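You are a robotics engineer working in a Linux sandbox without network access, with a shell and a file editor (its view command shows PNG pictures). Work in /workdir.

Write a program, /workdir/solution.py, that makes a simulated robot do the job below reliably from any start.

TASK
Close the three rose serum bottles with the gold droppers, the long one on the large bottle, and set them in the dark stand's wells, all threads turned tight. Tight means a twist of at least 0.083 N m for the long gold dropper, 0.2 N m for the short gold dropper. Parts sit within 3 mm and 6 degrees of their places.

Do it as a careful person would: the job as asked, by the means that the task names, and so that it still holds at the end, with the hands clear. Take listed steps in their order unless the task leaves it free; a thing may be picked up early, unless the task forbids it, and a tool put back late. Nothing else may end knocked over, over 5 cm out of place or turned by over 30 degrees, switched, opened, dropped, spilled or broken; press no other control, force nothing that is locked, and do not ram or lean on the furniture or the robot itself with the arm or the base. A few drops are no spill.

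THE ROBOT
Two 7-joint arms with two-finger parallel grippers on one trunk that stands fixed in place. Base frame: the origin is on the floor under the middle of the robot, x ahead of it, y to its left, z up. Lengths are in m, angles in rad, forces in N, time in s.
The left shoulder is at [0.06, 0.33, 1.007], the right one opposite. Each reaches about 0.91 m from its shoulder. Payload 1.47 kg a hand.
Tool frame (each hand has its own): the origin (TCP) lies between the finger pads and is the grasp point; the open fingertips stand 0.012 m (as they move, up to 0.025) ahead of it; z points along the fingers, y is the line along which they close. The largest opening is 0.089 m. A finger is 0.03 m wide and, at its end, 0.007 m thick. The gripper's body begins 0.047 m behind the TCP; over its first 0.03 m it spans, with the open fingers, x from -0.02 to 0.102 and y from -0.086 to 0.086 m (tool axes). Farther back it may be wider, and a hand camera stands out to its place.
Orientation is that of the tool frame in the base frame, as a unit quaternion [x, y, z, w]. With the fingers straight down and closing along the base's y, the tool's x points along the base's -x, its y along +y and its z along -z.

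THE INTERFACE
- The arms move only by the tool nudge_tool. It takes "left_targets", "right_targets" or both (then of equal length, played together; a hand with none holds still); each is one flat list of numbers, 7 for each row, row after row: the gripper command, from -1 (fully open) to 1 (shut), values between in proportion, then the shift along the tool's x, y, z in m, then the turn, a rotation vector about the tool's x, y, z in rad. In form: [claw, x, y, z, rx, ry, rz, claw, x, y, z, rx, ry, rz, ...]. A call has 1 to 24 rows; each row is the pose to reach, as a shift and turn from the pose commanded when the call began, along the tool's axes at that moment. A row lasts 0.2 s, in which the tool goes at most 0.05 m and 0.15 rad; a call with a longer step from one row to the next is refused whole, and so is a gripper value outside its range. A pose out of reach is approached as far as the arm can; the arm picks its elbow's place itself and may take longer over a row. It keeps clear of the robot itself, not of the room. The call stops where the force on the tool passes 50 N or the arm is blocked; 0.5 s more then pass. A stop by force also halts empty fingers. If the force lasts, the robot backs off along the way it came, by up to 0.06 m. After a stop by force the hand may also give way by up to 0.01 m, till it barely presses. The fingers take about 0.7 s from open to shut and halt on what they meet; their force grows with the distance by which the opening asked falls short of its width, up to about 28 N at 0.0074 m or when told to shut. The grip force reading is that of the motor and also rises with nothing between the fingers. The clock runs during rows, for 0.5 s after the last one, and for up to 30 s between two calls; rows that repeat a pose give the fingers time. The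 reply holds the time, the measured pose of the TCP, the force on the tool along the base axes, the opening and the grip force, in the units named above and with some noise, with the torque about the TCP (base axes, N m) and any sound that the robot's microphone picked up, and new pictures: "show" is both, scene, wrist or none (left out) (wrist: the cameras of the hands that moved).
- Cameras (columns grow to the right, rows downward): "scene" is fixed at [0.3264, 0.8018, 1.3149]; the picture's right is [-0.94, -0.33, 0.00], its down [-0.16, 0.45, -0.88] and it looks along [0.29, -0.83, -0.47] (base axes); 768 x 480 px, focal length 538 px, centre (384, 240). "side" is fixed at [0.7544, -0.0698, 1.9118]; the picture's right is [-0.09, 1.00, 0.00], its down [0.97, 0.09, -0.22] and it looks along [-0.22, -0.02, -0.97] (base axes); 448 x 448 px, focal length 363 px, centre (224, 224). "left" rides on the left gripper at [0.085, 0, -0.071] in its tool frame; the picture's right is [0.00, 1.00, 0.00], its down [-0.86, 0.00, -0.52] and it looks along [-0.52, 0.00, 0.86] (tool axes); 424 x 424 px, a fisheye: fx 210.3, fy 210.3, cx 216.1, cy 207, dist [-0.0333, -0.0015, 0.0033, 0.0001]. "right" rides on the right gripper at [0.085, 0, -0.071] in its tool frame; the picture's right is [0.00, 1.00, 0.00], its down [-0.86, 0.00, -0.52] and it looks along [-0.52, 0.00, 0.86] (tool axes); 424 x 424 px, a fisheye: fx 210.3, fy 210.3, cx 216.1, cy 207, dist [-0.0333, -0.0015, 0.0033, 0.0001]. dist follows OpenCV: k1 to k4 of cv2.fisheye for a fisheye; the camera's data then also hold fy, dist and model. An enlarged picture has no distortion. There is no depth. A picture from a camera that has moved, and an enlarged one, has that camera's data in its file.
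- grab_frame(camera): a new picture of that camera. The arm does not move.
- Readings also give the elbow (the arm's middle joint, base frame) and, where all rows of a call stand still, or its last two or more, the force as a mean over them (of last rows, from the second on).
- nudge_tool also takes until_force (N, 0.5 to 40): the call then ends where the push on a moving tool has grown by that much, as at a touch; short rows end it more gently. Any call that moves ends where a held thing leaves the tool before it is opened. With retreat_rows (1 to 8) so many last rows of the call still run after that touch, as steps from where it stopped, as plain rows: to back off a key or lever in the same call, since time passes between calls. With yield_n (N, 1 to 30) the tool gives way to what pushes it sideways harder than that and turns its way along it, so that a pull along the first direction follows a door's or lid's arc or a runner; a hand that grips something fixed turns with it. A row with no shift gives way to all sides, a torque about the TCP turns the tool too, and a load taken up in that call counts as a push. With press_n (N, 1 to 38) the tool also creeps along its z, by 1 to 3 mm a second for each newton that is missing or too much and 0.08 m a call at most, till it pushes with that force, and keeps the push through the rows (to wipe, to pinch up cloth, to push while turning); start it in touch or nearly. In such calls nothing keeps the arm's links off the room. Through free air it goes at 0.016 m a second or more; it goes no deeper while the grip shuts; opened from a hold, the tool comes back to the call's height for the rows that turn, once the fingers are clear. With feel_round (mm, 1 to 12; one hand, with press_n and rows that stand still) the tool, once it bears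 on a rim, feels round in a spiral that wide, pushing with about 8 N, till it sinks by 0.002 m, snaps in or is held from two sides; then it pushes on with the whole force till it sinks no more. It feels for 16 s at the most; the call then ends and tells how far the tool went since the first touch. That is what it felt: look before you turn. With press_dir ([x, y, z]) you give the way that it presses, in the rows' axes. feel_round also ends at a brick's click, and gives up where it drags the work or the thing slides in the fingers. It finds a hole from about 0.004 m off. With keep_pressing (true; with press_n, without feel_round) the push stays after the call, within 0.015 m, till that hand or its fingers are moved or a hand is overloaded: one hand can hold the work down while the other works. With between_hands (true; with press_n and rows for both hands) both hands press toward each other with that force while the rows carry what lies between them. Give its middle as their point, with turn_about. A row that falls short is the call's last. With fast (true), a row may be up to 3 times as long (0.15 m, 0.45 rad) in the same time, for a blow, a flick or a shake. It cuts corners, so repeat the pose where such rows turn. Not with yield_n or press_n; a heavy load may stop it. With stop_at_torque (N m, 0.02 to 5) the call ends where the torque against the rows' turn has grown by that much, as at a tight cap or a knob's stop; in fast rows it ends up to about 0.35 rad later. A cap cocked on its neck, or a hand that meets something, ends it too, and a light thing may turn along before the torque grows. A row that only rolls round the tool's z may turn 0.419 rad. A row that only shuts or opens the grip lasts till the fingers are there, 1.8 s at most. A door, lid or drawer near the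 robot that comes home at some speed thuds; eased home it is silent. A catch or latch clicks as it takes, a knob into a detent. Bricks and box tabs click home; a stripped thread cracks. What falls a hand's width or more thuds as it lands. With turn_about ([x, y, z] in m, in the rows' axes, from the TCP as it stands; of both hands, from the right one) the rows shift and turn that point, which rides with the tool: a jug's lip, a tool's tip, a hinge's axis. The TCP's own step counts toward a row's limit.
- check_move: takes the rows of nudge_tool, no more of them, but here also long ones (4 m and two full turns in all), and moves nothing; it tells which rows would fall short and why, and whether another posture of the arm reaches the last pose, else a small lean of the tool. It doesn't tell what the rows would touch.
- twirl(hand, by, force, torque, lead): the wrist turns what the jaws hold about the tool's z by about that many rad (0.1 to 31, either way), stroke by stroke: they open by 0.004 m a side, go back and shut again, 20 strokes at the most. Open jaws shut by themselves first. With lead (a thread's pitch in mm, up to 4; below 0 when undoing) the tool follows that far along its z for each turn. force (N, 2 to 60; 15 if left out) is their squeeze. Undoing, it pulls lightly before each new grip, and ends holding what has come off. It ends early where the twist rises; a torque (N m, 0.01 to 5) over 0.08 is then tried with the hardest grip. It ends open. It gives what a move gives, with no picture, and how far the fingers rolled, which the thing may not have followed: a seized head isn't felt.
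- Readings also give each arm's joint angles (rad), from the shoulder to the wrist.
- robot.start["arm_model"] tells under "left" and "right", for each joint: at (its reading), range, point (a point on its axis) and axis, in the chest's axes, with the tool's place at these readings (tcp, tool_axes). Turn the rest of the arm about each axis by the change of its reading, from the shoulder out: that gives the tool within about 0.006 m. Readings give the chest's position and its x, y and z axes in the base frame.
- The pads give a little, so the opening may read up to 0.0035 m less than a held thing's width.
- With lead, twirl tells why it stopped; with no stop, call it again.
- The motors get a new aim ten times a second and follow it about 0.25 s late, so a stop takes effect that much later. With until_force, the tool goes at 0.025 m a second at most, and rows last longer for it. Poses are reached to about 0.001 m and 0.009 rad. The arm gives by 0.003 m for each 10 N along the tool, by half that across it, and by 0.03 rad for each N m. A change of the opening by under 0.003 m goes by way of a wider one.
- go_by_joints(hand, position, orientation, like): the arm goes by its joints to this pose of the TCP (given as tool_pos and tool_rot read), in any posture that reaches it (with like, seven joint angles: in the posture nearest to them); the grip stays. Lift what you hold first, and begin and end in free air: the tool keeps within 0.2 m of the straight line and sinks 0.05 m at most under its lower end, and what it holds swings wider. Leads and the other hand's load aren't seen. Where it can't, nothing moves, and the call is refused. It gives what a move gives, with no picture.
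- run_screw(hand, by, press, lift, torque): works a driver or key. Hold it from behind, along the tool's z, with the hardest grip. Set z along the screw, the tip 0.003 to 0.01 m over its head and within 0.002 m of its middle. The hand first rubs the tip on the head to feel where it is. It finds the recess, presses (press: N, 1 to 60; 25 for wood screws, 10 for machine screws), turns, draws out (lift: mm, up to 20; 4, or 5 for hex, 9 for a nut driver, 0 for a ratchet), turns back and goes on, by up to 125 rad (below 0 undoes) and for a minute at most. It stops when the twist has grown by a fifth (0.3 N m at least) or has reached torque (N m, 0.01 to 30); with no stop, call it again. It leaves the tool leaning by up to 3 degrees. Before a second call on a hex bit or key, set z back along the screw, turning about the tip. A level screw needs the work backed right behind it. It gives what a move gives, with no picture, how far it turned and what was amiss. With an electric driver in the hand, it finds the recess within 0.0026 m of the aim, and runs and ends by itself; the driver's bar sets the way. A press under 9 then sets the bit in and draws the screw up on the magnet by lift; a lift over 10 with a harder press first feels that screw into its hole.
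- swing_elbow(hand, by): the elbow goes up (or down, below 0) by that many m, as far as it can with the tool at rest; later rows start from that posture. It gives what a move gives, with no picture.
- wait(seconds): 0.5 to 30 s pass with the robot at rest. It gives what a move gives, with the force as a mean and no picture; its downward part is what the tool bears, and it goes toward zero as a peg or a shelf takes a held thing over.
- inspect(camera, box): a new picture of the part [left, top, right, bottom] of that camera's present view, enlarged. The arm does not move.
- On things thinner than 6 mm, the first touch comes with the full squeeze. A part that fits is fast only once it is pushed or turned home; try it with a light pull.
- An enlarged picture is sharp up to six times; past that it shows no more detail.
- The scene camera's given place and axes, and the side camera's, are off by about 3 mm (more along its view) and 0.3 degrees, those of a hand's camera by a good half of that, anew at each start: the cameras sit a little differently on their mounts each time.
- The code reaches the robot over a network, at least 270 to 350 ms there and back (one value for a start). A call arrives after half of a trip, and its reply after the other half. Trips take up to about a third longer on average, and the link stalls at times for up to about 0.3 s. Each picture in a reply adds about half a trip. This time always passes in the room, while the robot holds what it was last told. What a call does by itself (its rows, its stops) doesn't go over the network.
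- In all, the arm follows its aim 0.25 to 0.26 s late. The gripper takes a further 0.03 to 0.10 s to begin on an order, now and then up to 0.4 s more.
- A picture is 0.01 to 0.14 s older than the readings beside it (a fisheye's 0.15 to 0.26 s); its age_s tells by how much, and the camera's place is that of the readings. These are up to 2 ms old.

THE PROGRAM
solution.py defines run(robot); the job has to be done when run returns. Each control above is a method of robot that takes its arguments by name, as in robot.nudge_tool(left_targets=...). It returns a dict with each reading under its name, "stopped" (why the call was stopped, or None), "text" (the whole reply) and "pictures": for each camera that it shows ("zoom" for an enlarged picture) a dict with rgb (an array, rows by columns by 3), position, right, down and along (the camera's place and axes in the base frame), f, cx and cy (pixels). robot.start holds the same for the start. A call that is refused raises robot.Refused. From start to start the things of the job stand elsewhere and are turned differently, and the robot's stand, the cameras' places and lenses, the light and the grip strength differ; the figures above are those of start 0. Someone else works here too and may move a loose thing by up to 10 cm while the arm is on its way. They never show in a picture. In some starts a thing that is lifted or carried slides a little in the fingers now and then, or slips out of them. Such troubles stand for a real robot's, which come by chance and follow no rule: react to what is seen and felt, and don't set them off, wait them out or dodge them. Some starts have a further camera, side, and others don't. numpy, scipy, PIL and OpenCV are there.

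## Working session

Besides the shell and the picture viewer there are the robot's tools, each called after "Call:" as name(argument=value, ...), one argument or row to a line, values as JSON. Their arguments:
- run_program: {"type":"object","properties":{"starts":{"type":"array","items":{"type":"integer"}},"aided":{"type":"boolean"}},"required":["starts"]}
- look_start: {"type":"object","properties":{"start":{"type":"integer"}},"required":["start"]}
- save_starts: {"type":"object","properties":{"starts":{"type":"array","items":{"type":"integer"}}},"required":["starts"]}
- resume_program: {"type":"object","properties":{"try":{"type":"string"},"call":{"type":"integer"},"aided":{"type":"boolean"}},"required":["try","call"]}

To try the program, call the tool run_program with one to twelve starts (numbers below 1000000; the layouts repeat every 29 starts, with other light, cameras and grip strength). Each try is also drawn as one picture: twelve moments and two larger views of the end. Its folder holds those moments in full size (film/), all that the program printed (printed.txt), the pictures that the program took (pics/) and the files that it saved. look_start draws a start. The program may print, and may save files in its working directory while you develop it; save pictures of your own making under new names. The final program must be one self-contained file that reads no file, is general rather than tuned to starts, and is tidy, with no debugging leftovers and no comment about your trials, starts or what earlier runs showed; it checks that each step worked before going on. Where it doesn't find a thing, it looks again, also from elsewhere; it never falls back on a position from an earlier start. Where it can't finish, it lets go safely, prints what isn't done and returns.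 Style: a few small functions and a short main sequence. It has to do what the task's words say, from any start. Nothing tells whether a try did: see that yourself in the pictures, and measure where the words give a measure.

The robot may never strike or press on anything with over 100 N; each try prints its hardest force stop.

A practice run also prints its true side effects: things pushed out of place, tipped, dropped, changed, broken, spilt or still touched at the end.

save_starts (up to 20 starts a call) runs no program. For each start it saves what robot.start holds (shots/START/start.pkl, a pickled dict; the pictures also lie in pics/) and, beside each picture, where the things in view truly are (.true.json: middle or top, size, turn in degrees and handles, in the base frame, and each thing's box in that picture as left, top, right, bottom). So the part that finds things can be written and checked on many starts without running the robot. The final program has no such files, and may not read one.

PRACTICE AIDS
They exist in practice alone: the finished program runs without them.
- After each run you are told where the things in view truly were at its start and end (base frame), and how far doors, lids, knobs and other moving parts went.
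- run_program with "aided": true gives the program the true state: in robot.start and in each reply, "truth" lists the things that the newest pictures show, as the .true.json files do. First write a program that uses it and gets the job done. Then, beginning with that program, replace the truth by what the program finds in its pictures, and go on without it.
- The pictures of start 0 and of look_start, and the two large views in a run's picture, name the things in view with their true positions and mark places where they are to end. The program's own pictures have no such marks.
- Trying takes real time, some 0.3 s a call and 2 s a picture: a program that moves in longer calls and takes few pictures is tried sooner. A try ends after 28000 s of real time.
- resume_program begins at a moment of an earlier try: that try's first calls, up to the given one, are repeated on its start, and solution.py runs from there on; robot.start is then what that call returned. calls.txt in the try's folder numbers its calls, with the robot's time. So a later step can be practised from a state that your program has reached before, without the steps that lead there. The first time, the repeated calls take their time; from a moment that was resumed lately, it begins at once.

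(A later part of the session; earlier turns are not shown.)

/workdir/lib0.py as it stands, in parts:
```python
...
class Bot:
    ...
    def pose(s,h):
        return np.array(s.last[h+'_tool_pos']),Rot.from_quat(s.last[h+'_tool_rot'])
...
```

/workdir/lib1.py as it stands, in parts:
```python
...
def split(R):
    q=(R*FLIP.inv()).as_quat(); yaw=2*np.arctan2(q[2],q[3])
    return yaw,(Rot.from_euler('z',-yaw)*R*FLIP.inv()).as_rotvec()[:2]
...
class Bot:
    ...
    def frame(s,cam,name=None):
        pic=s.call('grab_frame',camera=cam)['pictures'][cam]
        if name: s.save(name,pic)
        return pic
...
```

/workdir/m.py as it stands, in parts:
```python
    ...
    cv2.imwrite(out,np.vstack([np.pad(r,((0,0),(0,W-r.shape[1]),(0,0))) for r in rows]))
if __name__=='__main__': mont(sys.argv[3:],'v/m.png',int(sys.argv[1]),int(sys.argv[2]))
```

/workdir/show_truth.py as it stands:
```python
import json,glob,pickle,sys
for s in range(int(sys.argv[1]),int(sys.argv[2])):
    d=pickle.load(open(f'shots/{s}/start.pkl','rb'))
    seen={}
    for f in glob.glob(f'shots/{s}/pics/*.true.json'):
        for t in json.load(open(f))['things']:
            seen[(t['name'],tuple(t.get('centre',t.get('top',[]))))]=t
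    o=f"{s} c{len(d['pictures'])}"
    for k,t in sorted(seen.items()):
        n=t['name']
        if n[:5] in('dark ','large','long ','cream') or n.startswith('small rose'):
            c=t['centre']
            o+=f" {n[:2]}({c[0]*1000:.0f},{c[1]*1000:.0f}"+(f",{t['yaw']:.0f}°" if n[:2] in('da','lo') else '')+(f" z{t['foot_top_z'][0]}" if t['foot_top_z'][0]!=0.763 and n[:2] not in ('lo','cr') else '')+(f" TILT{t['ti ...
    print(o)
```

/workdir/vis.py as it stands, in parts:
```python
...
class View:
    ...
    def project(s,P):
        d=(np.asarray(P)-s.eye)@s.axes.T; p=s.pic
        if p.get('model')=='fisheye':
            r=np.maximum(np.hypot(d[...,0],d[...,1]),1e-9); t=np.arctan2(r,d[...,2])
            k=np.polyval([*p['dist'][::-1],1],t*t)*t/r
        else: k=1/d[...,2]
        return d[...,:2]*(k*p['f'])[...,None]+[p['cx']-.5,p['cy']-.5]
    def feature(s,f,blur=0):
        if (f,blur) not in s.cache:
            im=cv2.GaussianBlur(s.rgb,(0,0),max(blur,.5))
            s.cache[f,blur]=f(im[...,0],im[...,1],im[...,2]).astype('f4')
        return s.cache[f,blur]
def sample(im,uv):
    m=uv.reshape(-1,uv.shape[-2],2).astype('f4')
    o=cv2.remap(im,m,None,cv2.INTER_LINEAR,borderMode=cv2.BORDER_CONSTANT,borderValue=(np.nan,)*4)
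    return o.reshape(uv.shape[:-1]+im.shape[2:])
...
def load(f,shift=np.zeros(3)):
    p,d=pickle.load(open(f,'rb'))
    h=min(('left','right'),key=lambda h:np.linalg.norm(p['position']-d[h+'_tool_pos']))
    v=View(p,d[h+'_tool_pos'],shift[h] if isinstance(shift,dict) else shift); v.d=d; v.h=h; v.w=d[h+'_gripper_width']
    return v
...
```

View /workdir/v/a.png

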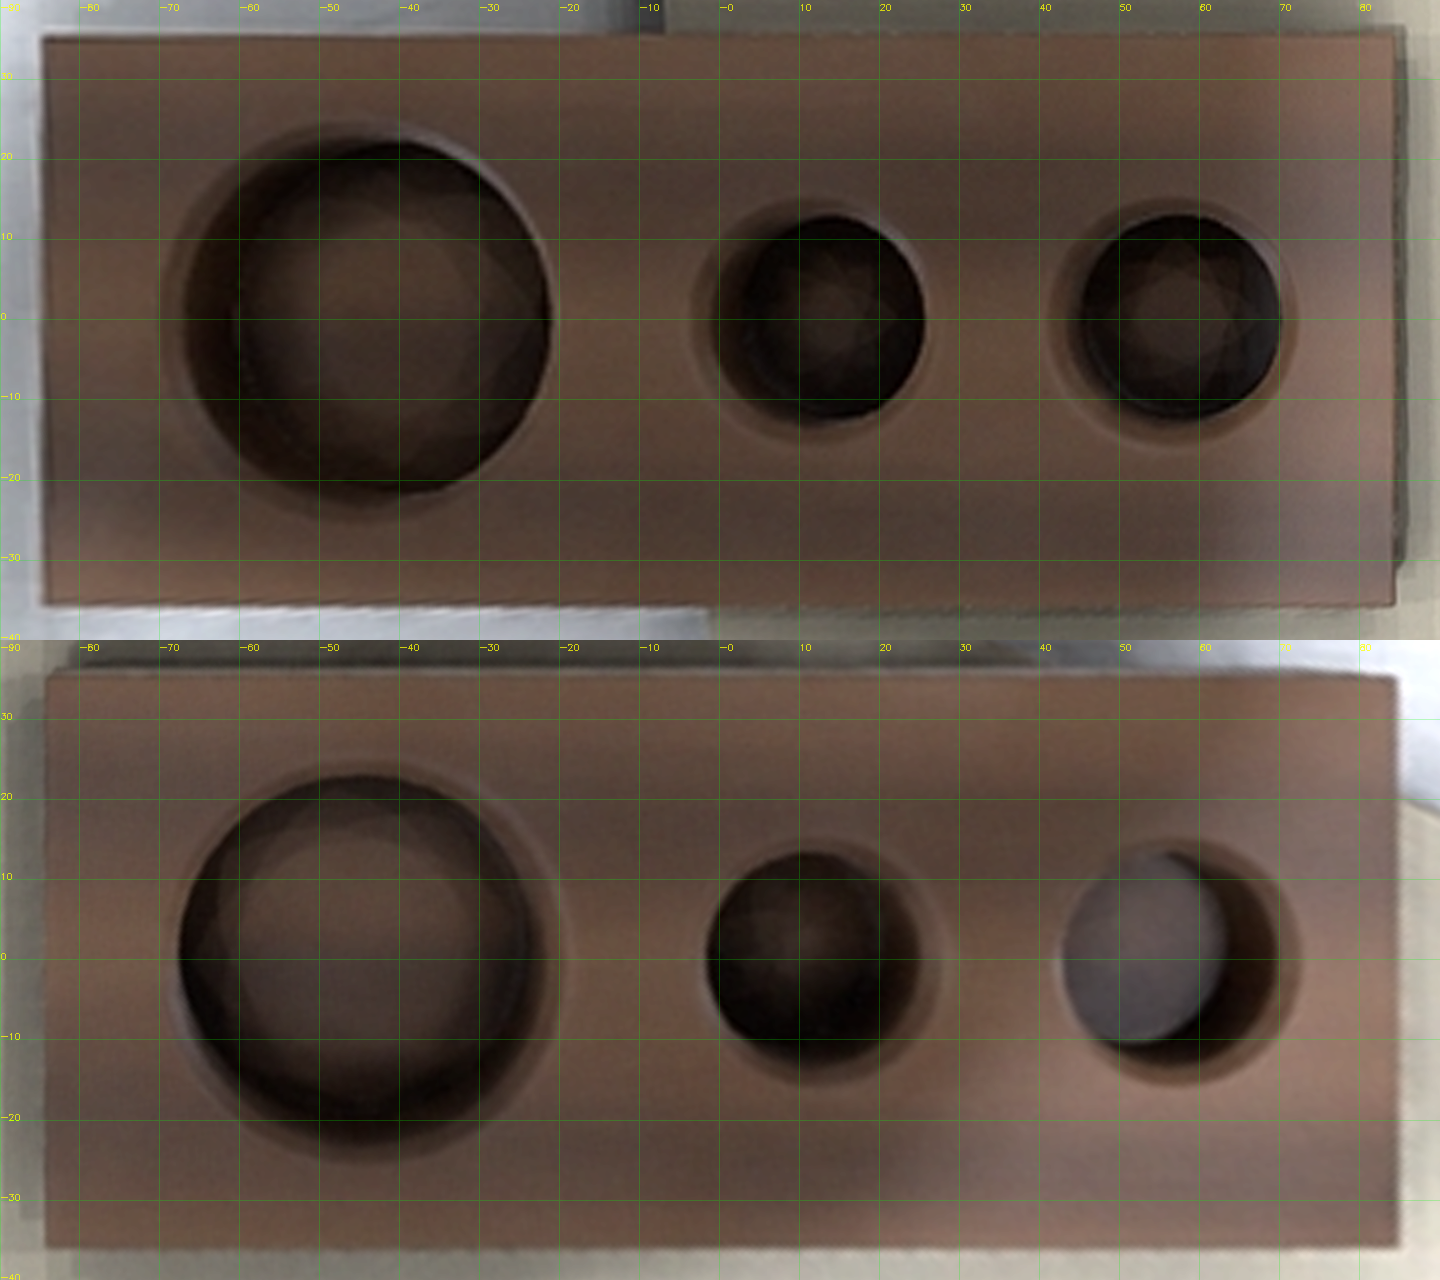

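```bash
cd /workdir; cat > ovw.py <<'E'
from vis import *; import glob,warnings
warnings.simplefilter('ignore')
CELL=0.002
GX,GY=np.meshgrid(np.arange(0.34,0.92,CELL),np.arange(-0.52,0.62,CELL),indexing='ij')
def layer(vs,z,feat):
    P=np.dstack([GX,GY,np.full_like(GX,z)]); out=[]
    for v in vs:
        uv=v.project(P); d=(P-v.eye)@v.tool.as_matrix()
        m=sample(v.feature(feat),uv) if feat else sample(v.rgb,uv)
        m[(-d[...,0]>0.8*d[...,2])|(np.hypot(uv[...,0]-v.pic['cx'],uv[...,1]-v.pic['cy'])>200)]=np.nan
        out.append(m)
    return np.array(out)
if __name__=='__main__':
  rows=[]
  for s in (0,8,15,23):
    vs=[load(f) for f in sorted(glob.glob(f'runs/006_start{s}/ov_*.pkl'))]
    rgb=np.nanmedian(layer(vs,0.763,None),0)[...,::-1]
    g=lambda m,k:np.repeat(np.nan_to_num(m)[...,None]*k,3,2)
    y0=np.nanmedian(layer(vs,0.763,yellow),0)
    y1=np.mean([np.nanmin(layer(vs,z,yellow),0) for z in(0.795,0.805,0.813)],0)
    rows.append(np.hstack([np.nan_to_num(rgb)*1.5,g(y0+.1,500),g(y1+.1,500)]))
  cv2.imwrite('v/a.png',np.clip(np.vstack(rows),0,255))
E
time python3 ovw.py
```

```text
[ WARN:0@7.920] global loadsave.cpp:1063 imwrite_ Unsupported depth image for selected encoder is fallbacked to CV_8U.

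real	0m8.520s
user	0m8.226s
sys	0m0.490s
```

View /workdir/v/a.png

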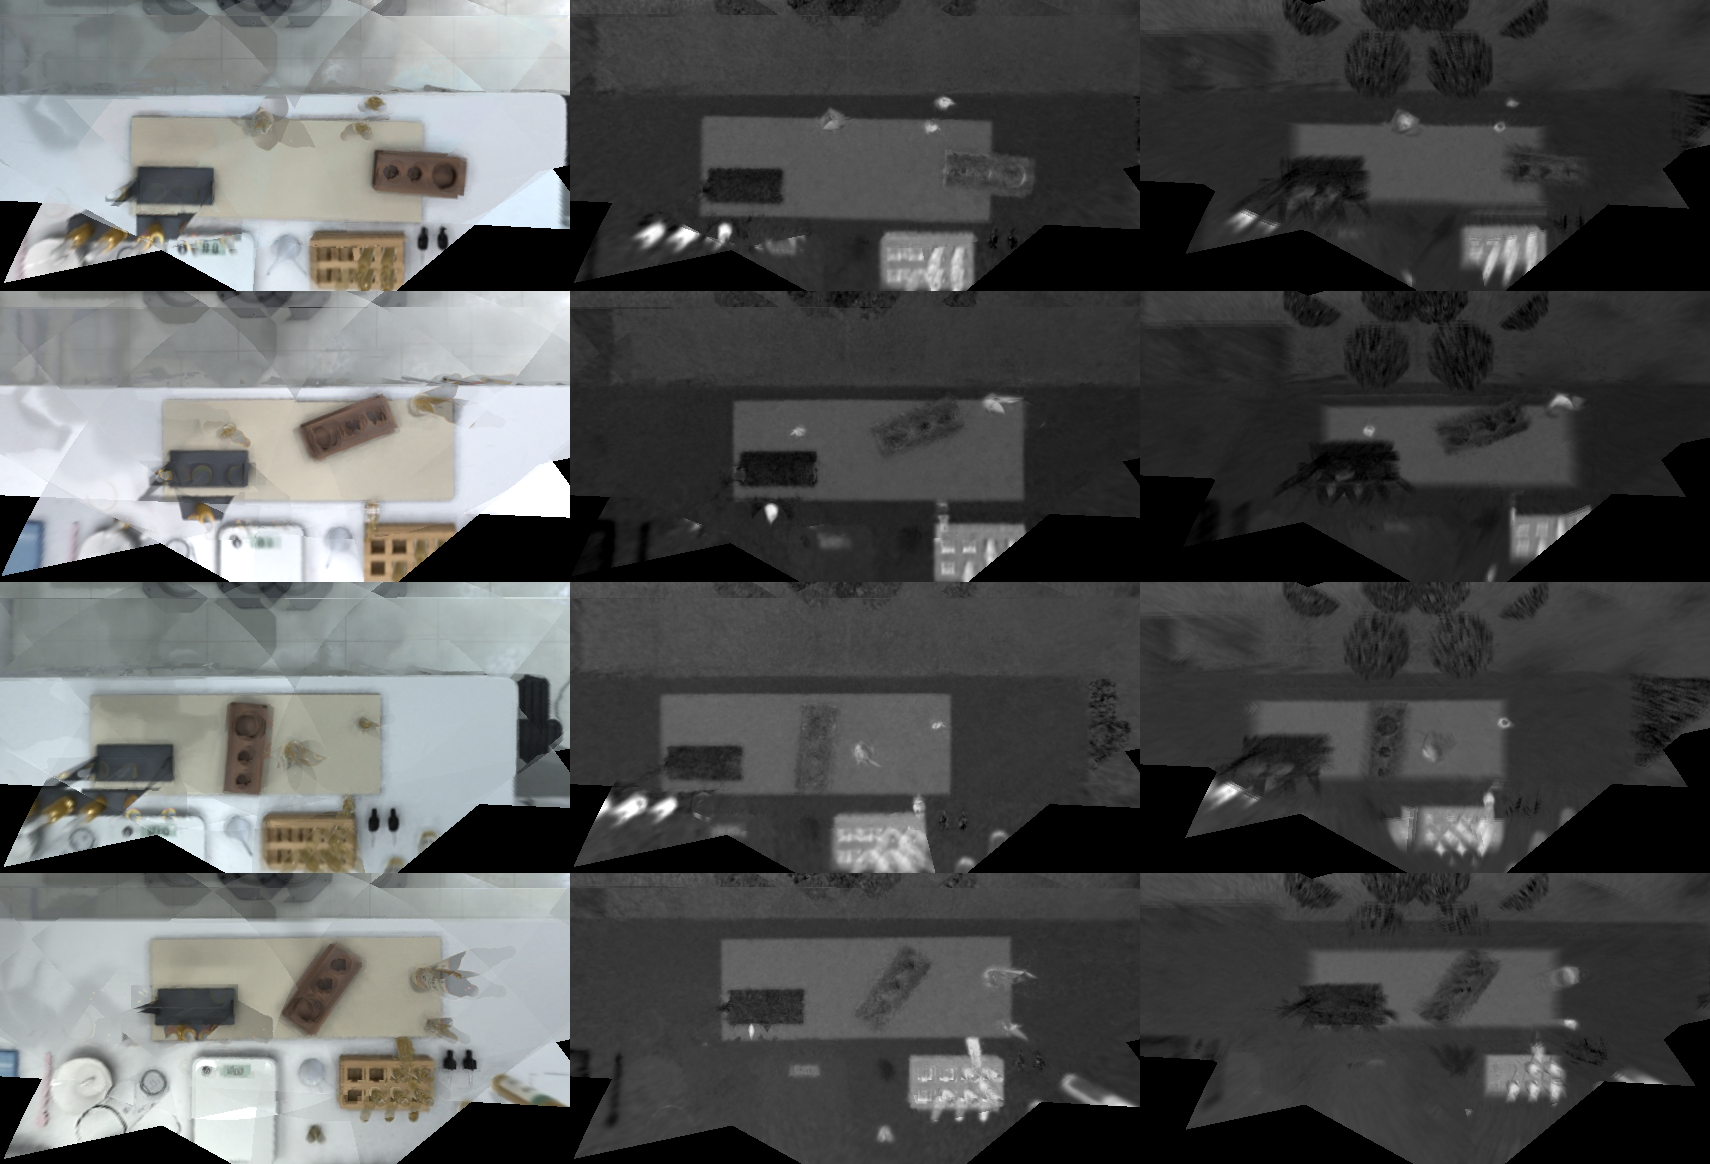

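```bash
cd /workdir; mkdir -p src; cat > src/a_head.py <<'E'
"""Close the three serum bottles with their gold droppers and set them in the stand.

Each bottle is brought to the front edge of the work board.  There the left hand
holds it from the side while the right hand puts the dropper in and screws it
tight.  When all three are closed they go into the wells.  Everything is found
with the hand cameras, by fitting the outlines of the known parts to pictures.
"""
import warnings
from dataclasses import dataclass, field

import cv2
import numpy as np
from scipy.ndimage import gaussian_filter, maximum_filter
from scipy.spatial.transform import Rotation as Rot

UP = np.array([0.0, 0.0, 1.0])
TABLE_TOP, BOARD_TOP, RACK_TOP = 0.755, 0.763, 0.867
TRAVEL_Z = 0.955                      # an empty hand passes over everything at this height
BOARD_SIZE, CRATE_SIZE, RACK_SIZE = (0.58, 0.2), (0.185, 0.11), (0.152, 0.072)
RACK_SLOTS = (-0.048, 0.0, 0.048)
STAND_SIZE, STAND_HEIGHT, WELL_DEPTH = (0.17, 0.072), 0.02, 0.013
WELLS = ((-0.045, "large"), (0.012, "small"), (0.057, "small"))
THREAD_PITCH = 3.3                    # mm


class Trouble(Exception):
    """A step did not work out as it should."""


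# ---------------------------------------------------------------- the parts

def lathe(*profile):
    """Corners of a convex turned part from (radius, height) pairs in mm."""
    a = np.linspace(0, 2 * np.pi, 40, endpoint=False)
    return np.vstack([np.c_[r * np.cos(a), r * np.sin(a), np.full(len(a), h)] for r, h in profile]) / 1000


def block(xs, ys, zs):
    """Points on a grid, given in mm."""
    return np.array([(x, y, z) for x in xs for y in ys for z in zs]) / 1000


@dataclass(frozen=True)
class Kind:
    """A kind of part.  Heights count from a bottle's foot or from the lower rim of a collar."""
    name: str
    parts: list = field(compare=False)
    radius: float
    top: float
    grip_from: float = 0.0            # the fingertips go down to here
    grip_width: float = 0.0
    coloured_from: float = -1.0       # under this a label may hide the colour
    hangs: float = 0.0                # length of the pipette
    seat: float = 0.0                 # height of the collar when it is screwed home
    twist: float = 0.0                # tightening torque, with a margin over what is asked


SMALL = Kind("small", [lathe((11, 0), (12.4, 2), (12.4, 32), (11.3, 35.5), (8.5, 38.5)),
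                       lathe((9.6, 39.5), (9.6, 42.5)), lathe((8.3, 38), (8.6, 54), (7.9, 58))],
             0.0125, 0.058, 0.044, 0.017, coloured_from=0.03, seat=0.0445)
LARGE = Kind("large", [lathe((20, 0), (22, 2), (22, 72), (20.5, 80), (16, 88), (11, 92)),
                       lathe((12, 92), (12, 96)), lathe((8.3, 92), (8.6, 108), (7.9, 112))],
             0.022, 0.112, 0.098, 0.017, coloured_from=0.06, seat=0.097)
SHORT = Kind("short", [lathe((10.6, 0.5), (10.6, 14), (9.7, 17.7))],
             0.011, 0.038, 0.003, 0.021, hangs=0.038, twist=0.26)
LONG = Kind("long", [lathe((12.9, 1), (12.9, 5)), lathe((10.6, 0.5), (10.7, 17), (10.2, 19.8))],
            0.013, 0.040, 0.0065, 0.022, hangs=0.092, twist=0.14)
STAND = Kind("stand", [block((-84.7, 84.7), (-35.9, 35.9), (14, 20))], 0.093, STAND_HEIGHT)
DROPPER_FOR = {SMALL: SHORT, LARGE: LONG}


def closed(bottle):
    """The kind that a bottle becomes with its dropper screwed on."""
    cap, seat = DROPPER_FOR[bottle], bottle.seat
    return Kind(bottle.name, bottle.parts[:2] + [part + seat * UP for part in cap.parts], bottle.radius,
                seat + cap.top, seat + cap.grip_from, cap.grip_width, bottle.coloured_from)


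@dataclass(eq=False)
class Thing:
    kind: Kind
    pos: np.ndarray
    rot: Rot = field(default_factory=Rot.identity)

    @property
    def axis(self):
        return self.rot.apply(UP)

    @property
    def tilt(self):
        return np.arccos(np.clip(self.axis[2], -1, 1))

    def at(self, height):
        return self.pos + height * self.axis

    def points(self):
        """Points that fill the room it takes up."""
        kind = self.kind
        if kind is STAND:
            local = block(np.linspace(-85, 85, 18), np.linspace(-36, 36, 7), (8, 20))
        else:
            heights = np.linspace(0, kind.top, 8) * 1000
            body = 1000 * (kind.coloured_from * 1.5 if kind.coloured_from > 0 else 0.02)
            local = lathe(*[(kind.radius * 1000 if h <= body else 10, h) for h in heights])[::4]
        return self.rot.apply(local) + self.pos


def spin(angle):
    return Rot.from_rotvec(angle * UP)


def flat_distance(a, b):
    return np.linalg.norm((np.asarray(a) - b)[..., :2], axis=-1)

E
cat > src/b_vision.py <<'E'

# ---------------------------------------------------------------- seeing

CAMERA_MOUNT = np.array([0.085, 0.0, -0.0705])
CAMERA_AXES = np.array([[0, 1, 0], [-0.856, 0, -0.517], [-0.517, 0, 0.856]])
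GOOD_FIT = 0.25


def yellow(r, g, b):
    return (g - b) / g - 0.5 * (r - g) / r


def red(r, g, b):
    return (r - g) / r


def dark(r, g, b):
    return -(r + g + b) / np.percentile(r + g + b, 90)


def project(lens, axes, eye, points):
    d = (np.asarray(points) - eye) @ axes.T
    if lens.get("model") == "fisheye":
        r = np.maximum(np.hypot(d[..., 0], d[..., 1]), 1e-9)
        angle = np.arctan2(r, d[..., 2])
        scale = np.polyval([*lens["dist"][::-1], 1], angle ** 2) * angle / r
    else:
        scale = 1 / d[..., 2]
    return d[..., :2] * (lens["f"] * scale)[..., None] + [lens["cx"] - 0.5, lens["cy"] - 0.5]


class View:
    """A hand camera's picture, with the camera's place in the frame of the tool readings."""

    def __init__(self, picture, tcp, mount):
        self.lens, self.tcp = picture, tcp
        self.axes = np.array([picture["right"], picture["down"], picture["along"]])
        self.tool = Rot.from_matrix(self.axes.T @ CAMERA_AXES)
        self.eye = tcp + self.tool.apply(mount)
        self.rgb = picture["rgb"].astype(np.float32) + 4
        self.maps = {}

    def project(self, points):
        return project(self.lens, self.axes, self.eye, points)

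    def sample(self, colour, pixels, blur=0.5):
        """A measure of colour at the pixels; nan outside the picture."""
        if (colour, blur) not in self.maps:
            channels = cv2.split(cv2.GaussianBlur(self.rgb, (0, 0), blur))
            self.maps[colour, blur] = colour(*channels).astype(np.float32)
        grid = pixels.reshape(-1, pixels.shape[-2], 2).astype(np.float32)
        values = cv2.remap(self.maps[colour, blur], grid, None, cv2.INTER_LINEAR, borderValue=np.nan)
        return values.reshape(pixels.shape[:-1])

    def outline(self, parts, gap=5):
        """Points in space along the outline of some convex parts, and its normals in the picture."""
        points, normals, hulls = [], [], []
        for corners in parts:
            order = cv2.convexHull(self.project(corners).astype(np.float32), returnPoints=False)[:, 0]
            corners = corners[order]
            pixels = self.project(corners)
            edges = np.roll(pixels, -1, 0) - pixels
            lengths = np.linalg.norm(edges, axis=1) + 1e-9
            outward = edges[:, ::-1] * [1, -1] / lengths[:, None]
            ends = np.r_[0, np.cumsum(lengths)]
            marks = np.arange(gap / 2, ends[-1], gap)
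            i = np.searchsorted(ends, marks) - 1
            share = ((marks - ends[i]) / lengths[i])[:, None]
            points.append(corners[i] * (1 - share) + np.roll(corners, -1, 0)[i] * share)
            normals.append(outward[i])
            hulls.append((outward, (outward * pixels).sum(1)))
        points, normals = np.vstack(points), np.vstack(normals)
        beside = self.project(points) + normals
        covered = np.any([(beside @ n.T < d).all(1) for n, d in hulls], 0)
        return points[~covered], normals[~covered]

    def contrast(self, colour, points, normals, probe):
        """How clearly the colour drops across an outline, from -1 to 1."""
        pixels, blur = self.project(points), max(round(probe) / 2, 0.5)
        drop = self.sample(colour, pixels - probe * normals, blur) - self.sample(colour, pixels + probe * normals, blur)
        drop = np.nan_to_num(drop)
        return np.mean(drop / (np.abs(drop) + 0.15), -1)


def climb(score, spread, rounds=12, count=200):
    """The step that scores best, by the cross-entropy method.  score(steps, coarseness) rates many."""
    random = np.random.RandomState(0)
    best, cov = np.zeros(len(spread)), np.diag(np.square(spread))
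    for i in range(rounds):
        steps = np.vstack([best, random.multivariate_normal(best, cov, count)])
        elite = steps[np.argsort(-score(steps, (1 - i / (rounds - 1)) ** 2))[:count // 10]]
        best = elite[0] if i < 4 else elite[:5].mean(0)
        cov = 0.3 * cov + np.cov(elite.T)
    return best


def edges_of(thing, view):
    """(colour, points, normals) for each set of edges by which a thing shows in a view."""
    def outline(parts):
        return view.outline([thing.rot.apply(part) + thing.pos for part in parts])

    points, normals = outline(thing.kind.parts)
    if thing.kind is not STAND:
        keep = ((points - thing.pos) @ thing.axis > thing.kind.coloured_from) | (thing.tilt > 0.5)
        return [(yellow, points[keep], normals[keep])]
    wells = [lathe((23 if size == "large" else 13.2, 18)) + [x, 0, 0] for x, size in WELLS]
    return [(red, points, normals), (dark, *outline(wells))]


def fit(thing, views, spread, frame=Rot.identity()):
    """Shift and turn a thing till its outline suits the views; returns it and a score for each view.

    spread tells how far to search: three shifts and three turns, along the axes of frame."""
    spread = np.array(spread, float)
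    for wide in (1.0, 0.2):
        edges = [edges_of(thing, view) for view in views]
        pivot = thing.at(thing.kind.grip_from)

        def scores(steps, coarseness):
            turns = Rot.from_rotvec(frame.apply(steps[:, 3:])).as_matrix().transpose(0, 2, 1)
            pivots = (pivot + frame.apply(steps[:, :3]))[:, None]
            probe = 2 + 12 * wide * coarseness
            return np.array([np.mean([view.contrast(colour, (points - pivot) @ turns + pivots, normals, probe)
                                      for colour, points, normals in sets], 0)
                             for view, sets in zip(views, edges)])

        step = climb(lambda *args: scores(*args).mean(0), spread * wide)
        turn = Rot.from_rotvec(frame.apply(step[3:]))
        thing = Thing(thing.kind, pivot + frame.apply(step[:3]) + turn.apply(thing.pos - pivot), turn * thing.rot)
    return thing, scores(step[None], 0)[:, 0]


def mount_error(views, opening):
    """How far a camera sits from its nominal place, from a view of each of its open fingers."""
    def plate(half_width, tip, inner, outer):
        arc = np.linspace(0, np.pi / 2, 7)
        rim = [(half_width - 3 + 3 * np.cos(a), tip - 3 + 3 * np.sin(a)) for a in arc] + [(half_width, -28)]
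        return np.vstack([block((-x, x), (inner, outer), (z,)) for x, z in rim]) + [0, opening / 2, 0]

    edges = []
    for view, side in zip(views, (-1, 1)):
        finger = [plate(15.5, 12, 2, 7) * [1, side, 1], plate(14.5, 11, 0, 2) * [1, side, 1]]
        points, normals = view.outline([view.tool.apply(part) + view.tcp for part in finger], gap=3)
        tip = view.tool.inv().apply(points - view.tcp)[:, 2] > 0.002
        edges.append((view, points[tip], normals[tip]))

    def score(steps, coarseness):
        return np.mean([view.contrast(dark, points - view.tool.apply(steps)[:, None], normals, 2 + 10 * coarseness)
                        for view, points, normals in edges], 0)

    error = climb(score, [0.002] * 3, rounds=18)
    return error, score(error[None], 0)[0]


class Survey:
    """Level maps of the table, pieced together from wide views."""
    CELL = 0.002
    X, Y = np.meshgrid(np.arange(0.33, 0.95, CELL), np.arange(-0.56, 0.64, CELL), indexing="ij")

    def __init__(self, views):
        self.views = views
        board = np.nanmedian(self.layers(yellow, BOARD_TOP), 0)
        self.board = self.rectangle(board, BOARD_SIZE, BOARD_TOP, np.radians(np.arange(80, 101)))
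        local = self.local(self.board)
        on_board = (np.abs(local[..., 0]) < BOARD_SIZE[0] / 2) & (np.abs(local[..., 1]) < BOARD_SIZE[1] / 2)
        self.casts = np.nanmedian(self.layers(yellow, BOARD_TOP)[:, on_board], 1)[:, None, None]

    def layers(self, colour, z):
        """Each view's colour at the height z; nan where the view does not show it."""
        points = np.dstack([self.X, self.Y, np.full_like(self.X, z)])
        layers = []
        for view in self.views:
            pixels, rays = view.project(points), (points - view.eye) @ view.tool.as_matrix()
            layer = view.sample(colour, pixels)
            behind_fingers = -rays[..., 0] > 0.8 * rays[..., 2]
            layer[behind_fingers | (np.linalg.norm(pixels - view.rgb.shape[0] / 2, axis=-1) > 200)] = np.nan
            layers.append(layer)
        return np.array(layers)

    def local(self, pose):
        return (np.dstack([self.X, self.Y, np.zeros_like(self.X)]) - pose[0]) @ pose[1].as_matrix()

    def rectangle(self, values, size, z, angles, band=0.012):
        """Place and turn of the rectangle across whose border the values drop most."""
        values = np.nan_to_num(values, nan=np.nanmedian(values)).astype(np.float32)
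        reach = np.arange(-160, 161) if size[0] > 0.3 else np.arange(-65, 66)
        grid = np.dstack([*np.meshgrid(reach, reach, indexing="ij"), np.zeros((len(reach),) * 2)]) * self.CELL
        found = []
        for angle in angles:
            outside = (np.abs(grid @ spin(angle).as_matrix())[..., :2] - np.array(size) / 2).max(-1)
            inner, outer = (outside <= 0) & (outside > -band), (outside > 0) & (outside < band)
            match = cv2.filter2D(values, -1, (inner / inner.sum() - outer / outer.sum()).astype(np.float32))
            i = np.unravel_index(match.argmax(), match.shape)
            found.append((match[i], np.array([self.X[i], self.Y[i], z]), spin(angle)))
        return max(found, key=lambda f: f[0])[1:]

    def table_edge(self):
        """x of the table's front edge."""
        beside = np.abs(self.Y[0] - self.board[0][1]) < BOARD_SIZE[0] / 2
        tones = [np.nanmedian(self.layers(colour, TABLE_TOP)[:, :, beside], (0, 2)) for colour in (dark, yellow)]
        drop = -np.gradient(gaussian_filter(np.nan_to_num(tones[0] + 2 * tones[1]), 1.5))
        gap = self.board[0][0] - BOARD_SIZE[1] / 2 - self.X[:, 0]
        return self.X[np.argmax(np.where((gap > 0.008) & (gap < 0.1), drop, -np.inf)), 0]

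    def crate(self):
        """The light wooden crate of spare bottles behind the board."""
        z = TABLE_TOP + 0.022
        wood = np.nanmedian(self.layers(yellow, z) - self.casts + self.layers(red, z), 0)
        wood[self.X < self.board[0][0] + BOARD_SIZE[1] / 2] = np.nan
        return self.rectangle(np.clip(wood, -0.1, 0.2), CRATE_SIZE, TABLE_TOP, [np.pi / 2])

    def stand(self):
        z = BOARD_TOP + STAND_HEIGHT
        wood = np.nanmedian(self.layers(red, z) - np.maximum(self.layers(yellow, z) - self.casts, 0) * 2, 0)
        pos, rot = self.rectangle(wood, STAND_SIZE, BOARD_TOP, np.radians(np.arange(0, 180, 3)))
        ways = [fit(Thing(STAND, pos, rot * spin(a)), self.views, [0.002] * 3 + [0, 0, 0.02]) for a in (0, np.pi)]
        return max(ways, key=lambda way: way[1].sum())[0]

    def rack(self):
        black = np.nanmedian(self.layers(dark, BOARD_TOP + 0.006) - 3 * self.layers(red, BOARD_TOP + 0.006), 0)
        black[flat_distance(np.dstack([self.X, self.Y]), self.board[0][:2]) > 0.42] = np.nan
        black[self.X < self.board[0][0] - BOARD_SIZE[1] / 2 - 0.03] = np.nan
        return self.rectangle(black, RACK_SIZE, BOARD_TOP, np.radians(np.arange(0, 180, 3)))

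    def amber_spots(self, heights, zone):
        """Places in the zone where all views agree on something amber at these heights, clearest first."""
        levels = []
        for z in heights:
            layers = np.sort(self.layers(yellow, z) - self.casts, 0)
            count = np.isfinite(layers).sum(0)
            levels.append(np.where(count >= 5, layers[1], np.where(count >= 2, layers[0], 0)))
        amber = gaussian_filter(np.mean(np.clip(levels, 0, 0.3), 0), 1.5)
        peaks = (amber == maximum_filter(amber, 11)) & (amber > 0.03) & zone
        order = np.argsort(-amber[peaks])
        return np.c_[self.X[peaks], self.Y[peaks], amber[peaks]][order]

E
cat > t.py <<'E'
exec(open('src/a_head.py').read()+open('src/b_vision.py').read())
import pickle,glob,time,json
warnings.simplefilter('ignore'); np.set_printoptions(precision=3,suppress=True,linewidth=170)
def load(f,m=None):
    p,d=pickle.load(open(f,'rb'))
    h=min(('left','right'),key=lambda h:np.linalg.norm(p['position']-d[h+'_tool_pos']))
    return View(p,np.array(d[h+'_tool_pos']),CAMERA_MOUNT+(m[h] if m else 0))
for s in (0,8,15,23):
    t=time.time()
    m={h:mount_error([load(f'runs/006_start{s}/fin_{h}89_{k}.pkl') for k in(0,2)],0.0888)[0] for h in ('left','right')}
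    S=Survey([load(f,m) for f in sorted(glob.glob(f'runs/006_start{s}/ov_*.pkl'))])
    P=lambda n,p:print('  ',n,p[0],round(np.degrees(p[1].as_rotvec()[2])))
    print(s,'edge',S.table_edge()); P('board',S.board); c=S.crate(); P('crate',c); P('rack',S.rack()); st=S.stand(); P('stand',(st.pos,st.rot))
    zone=S.X<c[0][0]-0.045
    for hs in ((0.835,0.845,0.866),(0.792,0.802,0.812),(0.768,0.775)): print('  ',hs,S.amber_spots(hs,zone)[:6].round(3).tolist())
    print(time.time()-t)
E
python3 t.py; python3 show_truth.py 0 24 | grep -E '^(0|8|15|23) '
```

```text
0 edge 0.5300000000000002
   board [0.676 0.032 0.763] 89
   crate [0.848 0.2   0.755] 90
   rack [ 0.708 -0.168  0.763] 90
   stand [0.681 0.311 0.762] -95
   (0.835, 0.845, 0.866) [[0.574, -0.004, 0.15], [0.71, -0.214, 0.082], [0.714, -0.164, 0.077], [0.778, 0.176, 0.054], [0.708, -0.116, 0.048], [0.778, 0.236, 0.04]]
   (0.792, 0.802, 0.812) [[0.578, 0.004, 0.199], [0.592, 0.196, 0.179], [0.546, 0.22, 0.132], [0.796, 0.186, 0.072], [0.796, 0.152, 0.068]]
   (0.768, 0.775) [[0.544, 0.226, 0.198], [0.594, 0.198, 0.181], [0.584, 0.01, 0.086]]
15.28233790397644
8 edge 0.5300000000000002
   board [0.656 0.096 0.763] 90
   crate [0.848 0.304 0.755] 90
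   rack [ 0.692 -0.104  0.763] 90
   stand [0.609 0.17  0.764] 111
   (0.835, 0.845, 0.866) [[0.558, 0.312, 0.199], [0.688, -0.1, 0.059], [0.694, -0.148, 0.058], [0.782, 0.242, 0.049], [0.69, -0.06, 0.034]]
   (0.792, 0.802, 0.812) [[0.556, 0.32, 0.204], [0.618, -0.064, 0.203], [0.794, 0.226, 0.107], [0.796, 0.246, 0.068]]
   (0.768, 0.775) [[0.618, -0.066, 0.168], [0.56, 0.322, 0.119]]
13.688598871231079
15 edge 0.5300000000000002
   board [ 0.662 -0.05   0.763] 90
   crate [0.846 0.102 0.755] 90
   rack [ 0.698 -0.248  0.763] 90
   stand [ 0.667 -0.027  0.762] -5
   (0.835, 0.845, 0.866) [[0.664, 0.062, 0.178], [0.752, 0.174, 0.111], [0.7, -0.296, 0.091], [0.702, -0.25, 0.088], [0.7, -0.198, 0.082], [0.784, 0.08, 0.054]]
   (0.792, 0.802, 0.812) [[0.684, 0.066, 0.184], [0.772, 0.178, 0.184], [0.618, 0.206, 0.181], [0.796, 0.146, 0.074], [0.738, -0.312, 0.055], [0.796, 0.012, 0.051]]
   (0.768, 0.775) [[0.772, -0.312, 0.204], [0.784, 0.174, 0.198], [0.626, 0.21, 0.13], [0.678, 0.054, 0.066]]
14.779435396194458
23 edge 0.4300000000000001
   board [0.57  0.072 0.763] 91
   crate [0.75  0.248 0.755] 90
   rack [ 0.606 -0.126  0.763] 90
   stand [0.572 0.121 0.763] 144
   (0.835, 0.845, 0.866) [[0.544, 0.314, 0.192], [0.694, 0.258, 0.104], [0.606, -0.128, 0.098], [0.606, -0.078, 0.092], [0.608, -0.176, 0.091], [0.682, 0.212, 0.061]]
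   (0.792, 0.802, 0.812) [[0.638, 0.338, 0.191], [0.548, 0.348, 0.141]]
   (0.768, 0.775) [[0.676, 0.28, 0.233], [0.646, 0.356, 0.092], [0.534, 0.34, 0.047]]
14.421987771987915
0 c4 da(682,311,-95°) la(581,7) lo(710,-167,-91°) sm(546,225 z0.755) sm(594,199)
8 c4 da(609,169,111°) la(563,323) lo(693,-104,-90°) sm(618,-63) sm(785,222 z0.751 TILT67)
15 c4 da(668,-28,-5°) la(679,64) lo(700,-250,-90°) sm(622,207) sm(781,178 z0.755)
23 c4 cr(570,72) da(571,121,144°) la(546,327) lo(607,-127,-89°) sm(641,342) sm(694,283 z0.749 TILT59)
```

```bash
cd /workdir && ls -la . src runs && cat src/a_head.py
```

```text
.:
total 88
drwxr-xr-x  9 agent agent 4096 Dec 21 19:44 .
drwxr-xr-x 22 root  root  4096 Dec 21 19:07 ..
drwxr-xr-x  2 agent agent 4096 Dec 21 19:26 __pycache__
-rw-r--r--  1 agent agent 1338 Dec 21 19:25 kin.py
-rw-r--r--  1 agent agent 2958 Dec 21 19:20 lib0.py
-rw-r--r--  1 agent agent 4019 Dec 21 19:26 lib1.py
-rw-r--r--  1 agent agent  659 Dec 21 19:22 m.py
-rw-r--r--  1 agent agent  380 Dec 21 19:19 mont.py
-rw-r--r--  1 agent agent  445 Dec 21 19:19 mont2.py
-rw-r--r--  1 agent agent 1044 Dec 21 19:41 ovw.py
drwxr-xr-x  2 agent agent 4096 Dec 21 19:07 pics
-rw-r--r--  1 agent agent 1182 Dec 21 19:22 rect.py
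drwxr-xr-x  9 agent agent 4096 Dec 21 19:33 runs
drwxr-xr-x 42 agent agent 4096 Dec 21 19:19 shots
-rw-r--r--  1 agent agent  786 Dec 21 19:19 show_truth.py
-rw-r--r--  1 agent agent 2059 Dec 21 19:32 solution.py
drwxr-xr-x  2 agent agent 4096 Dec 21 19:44 src
drwxr-xr-x  3 agent agent 4096 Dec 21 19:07 start0
-rw-r--r--  1 agent agent 1055 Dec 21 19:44 t.py
drwxr-xr-x  2 agent agent 4096 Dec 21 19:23 v
-rw-r--r--  1 agent agent 5578 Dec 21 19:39 vis.py

runs:
total 36
drwxr-xr-x 9 agent agent 4096 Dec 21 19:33 .
drwxr-xr-x 9 agent agent 4096 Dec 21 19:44 ..
drwxr-xr-x 4 agent agent 4096 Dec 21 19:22 003_start1
drwxr-xr-x 4 agent agent 4096 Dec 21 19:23 004_start1
drwxr-xr-x 4 agent agent 4096 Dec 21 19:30 005_start1
drwxr-xr-x 4 agent agent 4096 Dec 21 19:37 006_start0
drwxr-xr-x 4 agent agent 4096 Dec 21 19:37 006_start15
drwxr-xr-x 4 agent agent 4096 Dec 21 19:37 006_start23
drwxr-xr-x 4 agent agent 4096 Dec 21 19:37 006_start8

src:
total 28
drwxr-xr-x 2 agent agent  4096 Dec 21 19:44 .
drwxr-xr-x 9 agent agent  4096 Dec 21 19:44 ..
-rw-r--r-- 1 agent agent  4574 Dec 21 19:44 a_head.py
-rw-r--r-- 1 agent agent 11881 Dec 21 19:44 b_vision.py
"""Close the three serum bottles with their gold droppers and set them in the stand.

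Each bottle is brought to the front edge of the work board.  There the left hand
holds it from the side while the right hand puts the dropper in and screws it
tight.  When all three are closed they go into the wells.  Everything is found
with the hand cameras, by fitting the outlines of the known parts to pictures.
"""
import warnings
from dataclasses import dataclass, field

import cv2
import numpy as np
from scipy.ndimage import gaussian_filter, maximum_filter
from scipy.spatial.transform import Rotation as Rot

UP = np.array([0.0, 0.0, 1.0])
TABLE_TOP, BOARD_TOP, RACK_TOP = 0.755, 0.763, 0.867
TRAVEL_Z = 0.955                      # an empty hand passes over everything at this height
BOARD_SIZE, CRATE_SIZE, RACK_SIZE = (0.58, 0.2), (0.185, 0.11), (0.152, 0.072)
RACK_SLOTS = (-0.048, 0.0, 0.048)
STAND_SIZE, STAND_HEIGHT, WELL_DEPTH = (0.17, 0.072), 0.02, 0.013
WELLS = ((-0.045, "large"), (0.012, "small"), (0.057, "small"))
THREAD_PITCH = 3.3                    # mm


class Trouble(Exception):
    """A step did not work out as it should."""


# ---------------------------------------------------------------- the parts

def lathe(*profile):
    """Corners of a convex turned part from (radius, height) pairs in mm."""
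    a = np.linspace(0, 2 * np.pi, 40, endpoint=False)
    return np.vstack([np.c_[r * np.cos(a), r * np.sin(a), np.full(len(a), h)] for r, h in profile]) / 1000


def block(xs, ys, zs):
    """Points on a grid, given in mm."""
    return np.array([(x, y, z) for x in xs for y in ys for z in zs]) / 1000


@dataclass(frozen=True)
class Kind:
    """A kind of part.  Heights count from a bottle's foot or from the lower rim of a collar."""
    name: str
    parts: list = field(compare=False)
    radius: float
    top: float
    grip_from: float = 0.0            # the fingertips go down to here
    grip_width: float = 0.0
    coloured_from: float = -1.0       # under this a label may hide the colour
    hangs: float = 0.0                # length of the pipette
    seat: float = 0.0                 # height of the collar when it is screwed home
    twist: float = 0.0                # tightening torque, with a margin over what is asked


SMALL = Kind("small", [lathe((11, 0), (12.4, 2), (12.4, 32), (11.3, 35.5), (8.5, 38.5)),
                       lathe((9.6, 39.5), (9.6, 42.5)), lathe((8.3, 38), (8.6, 54), (7.9, 58))],
             0.0125, 0.058, 0.044, 0.017, coloured_from=0.03, seat=0.0445)
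LARGE = Kind("large", [lathe((20, 0), (22, 2), (22, 72), (20.5, 80), (16, 88), (11, 92)),
                       lathe((12, 92), (12, 96)), lathe((8.3, 92), (8.6, 108), (7.9, 112))],
             0.022, 0.112, 0.098, 0.017, coloured_from=0.06, seat=0.097)
SHORT = Kind("short", [lathe((10.6, 0.5), (10.6, 14), (9.7, 17.7))],
             0.011, 0.038, 0.003, 0.021, hangs=0.038, twist=0.26)
LONG = Kind("long", [lathe((12.9, 1), (12.9, 5)), lathe((10.6, 0.5), (10.7, 17), (10.2, 19.8))],
            0.013, 0.040, 0.0065, 0.022, hangs=0.092, twist=0.14)
STAND = Kind("stand", [block((-84.7, 84.7), (-35.9, 35.9), (14, 20))], 0.093, STAND_HEIGHT)
DROPPER_FOR = {SMALL: SHORT, LARGE: LONG}


def closed(bottle):
    """The kind that a bottle becomes with its dropper screwed on."""
    cap, seat = DROPPER_FOR[bottle], bottle.seat
    return Kind(bottle.name, bottle.parts[:2] + [part + seat * UP for part in cap.parts], bottle.radius,
                seat + cap.top, seat + cap.grip_from, cap.grip_width, bottle.coloured_from)


@dataclass(eq=False)
class Thing:
    kind: Kind
    pos: np.ndarray
    rot: Rot = field(default_factory=Rot.identity)

    @property
    def axis(self):
        return self.rot.apply(UP)

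    @property
    def tilt(self):
        return np.arccos(np.clip(self.axis[2], -1, 1))

    def at(self, height):
        return self.pos + height * self.axis

    def points(self):
        """Points that fill the room it takes up."""
        kind = self.kind
        if kind is STAND:
            local = block(np.linspace(-85, 85, 18), np.linspace(-36, 36, 7), (8, 20))
        else:
            heights = np.linspace(0, kind.top, 8) * 1000
            body = 1000 * (kind.coloured_from * 1.5 if kind.coloured_from > 0 else 0.02)
            local = lathe(*[(kind.radius * 1000 if h <= body else 10, h) for h in heights])[::4]
        return self.rot.apply(local) + self.pos


def spin(angle):
    return Rot.from_rotvec(angle * UP)


def flat_distance(a, b):
    return np.linalg.norm((np.asarray(a) - b)[..., :2], axis=-1)
```

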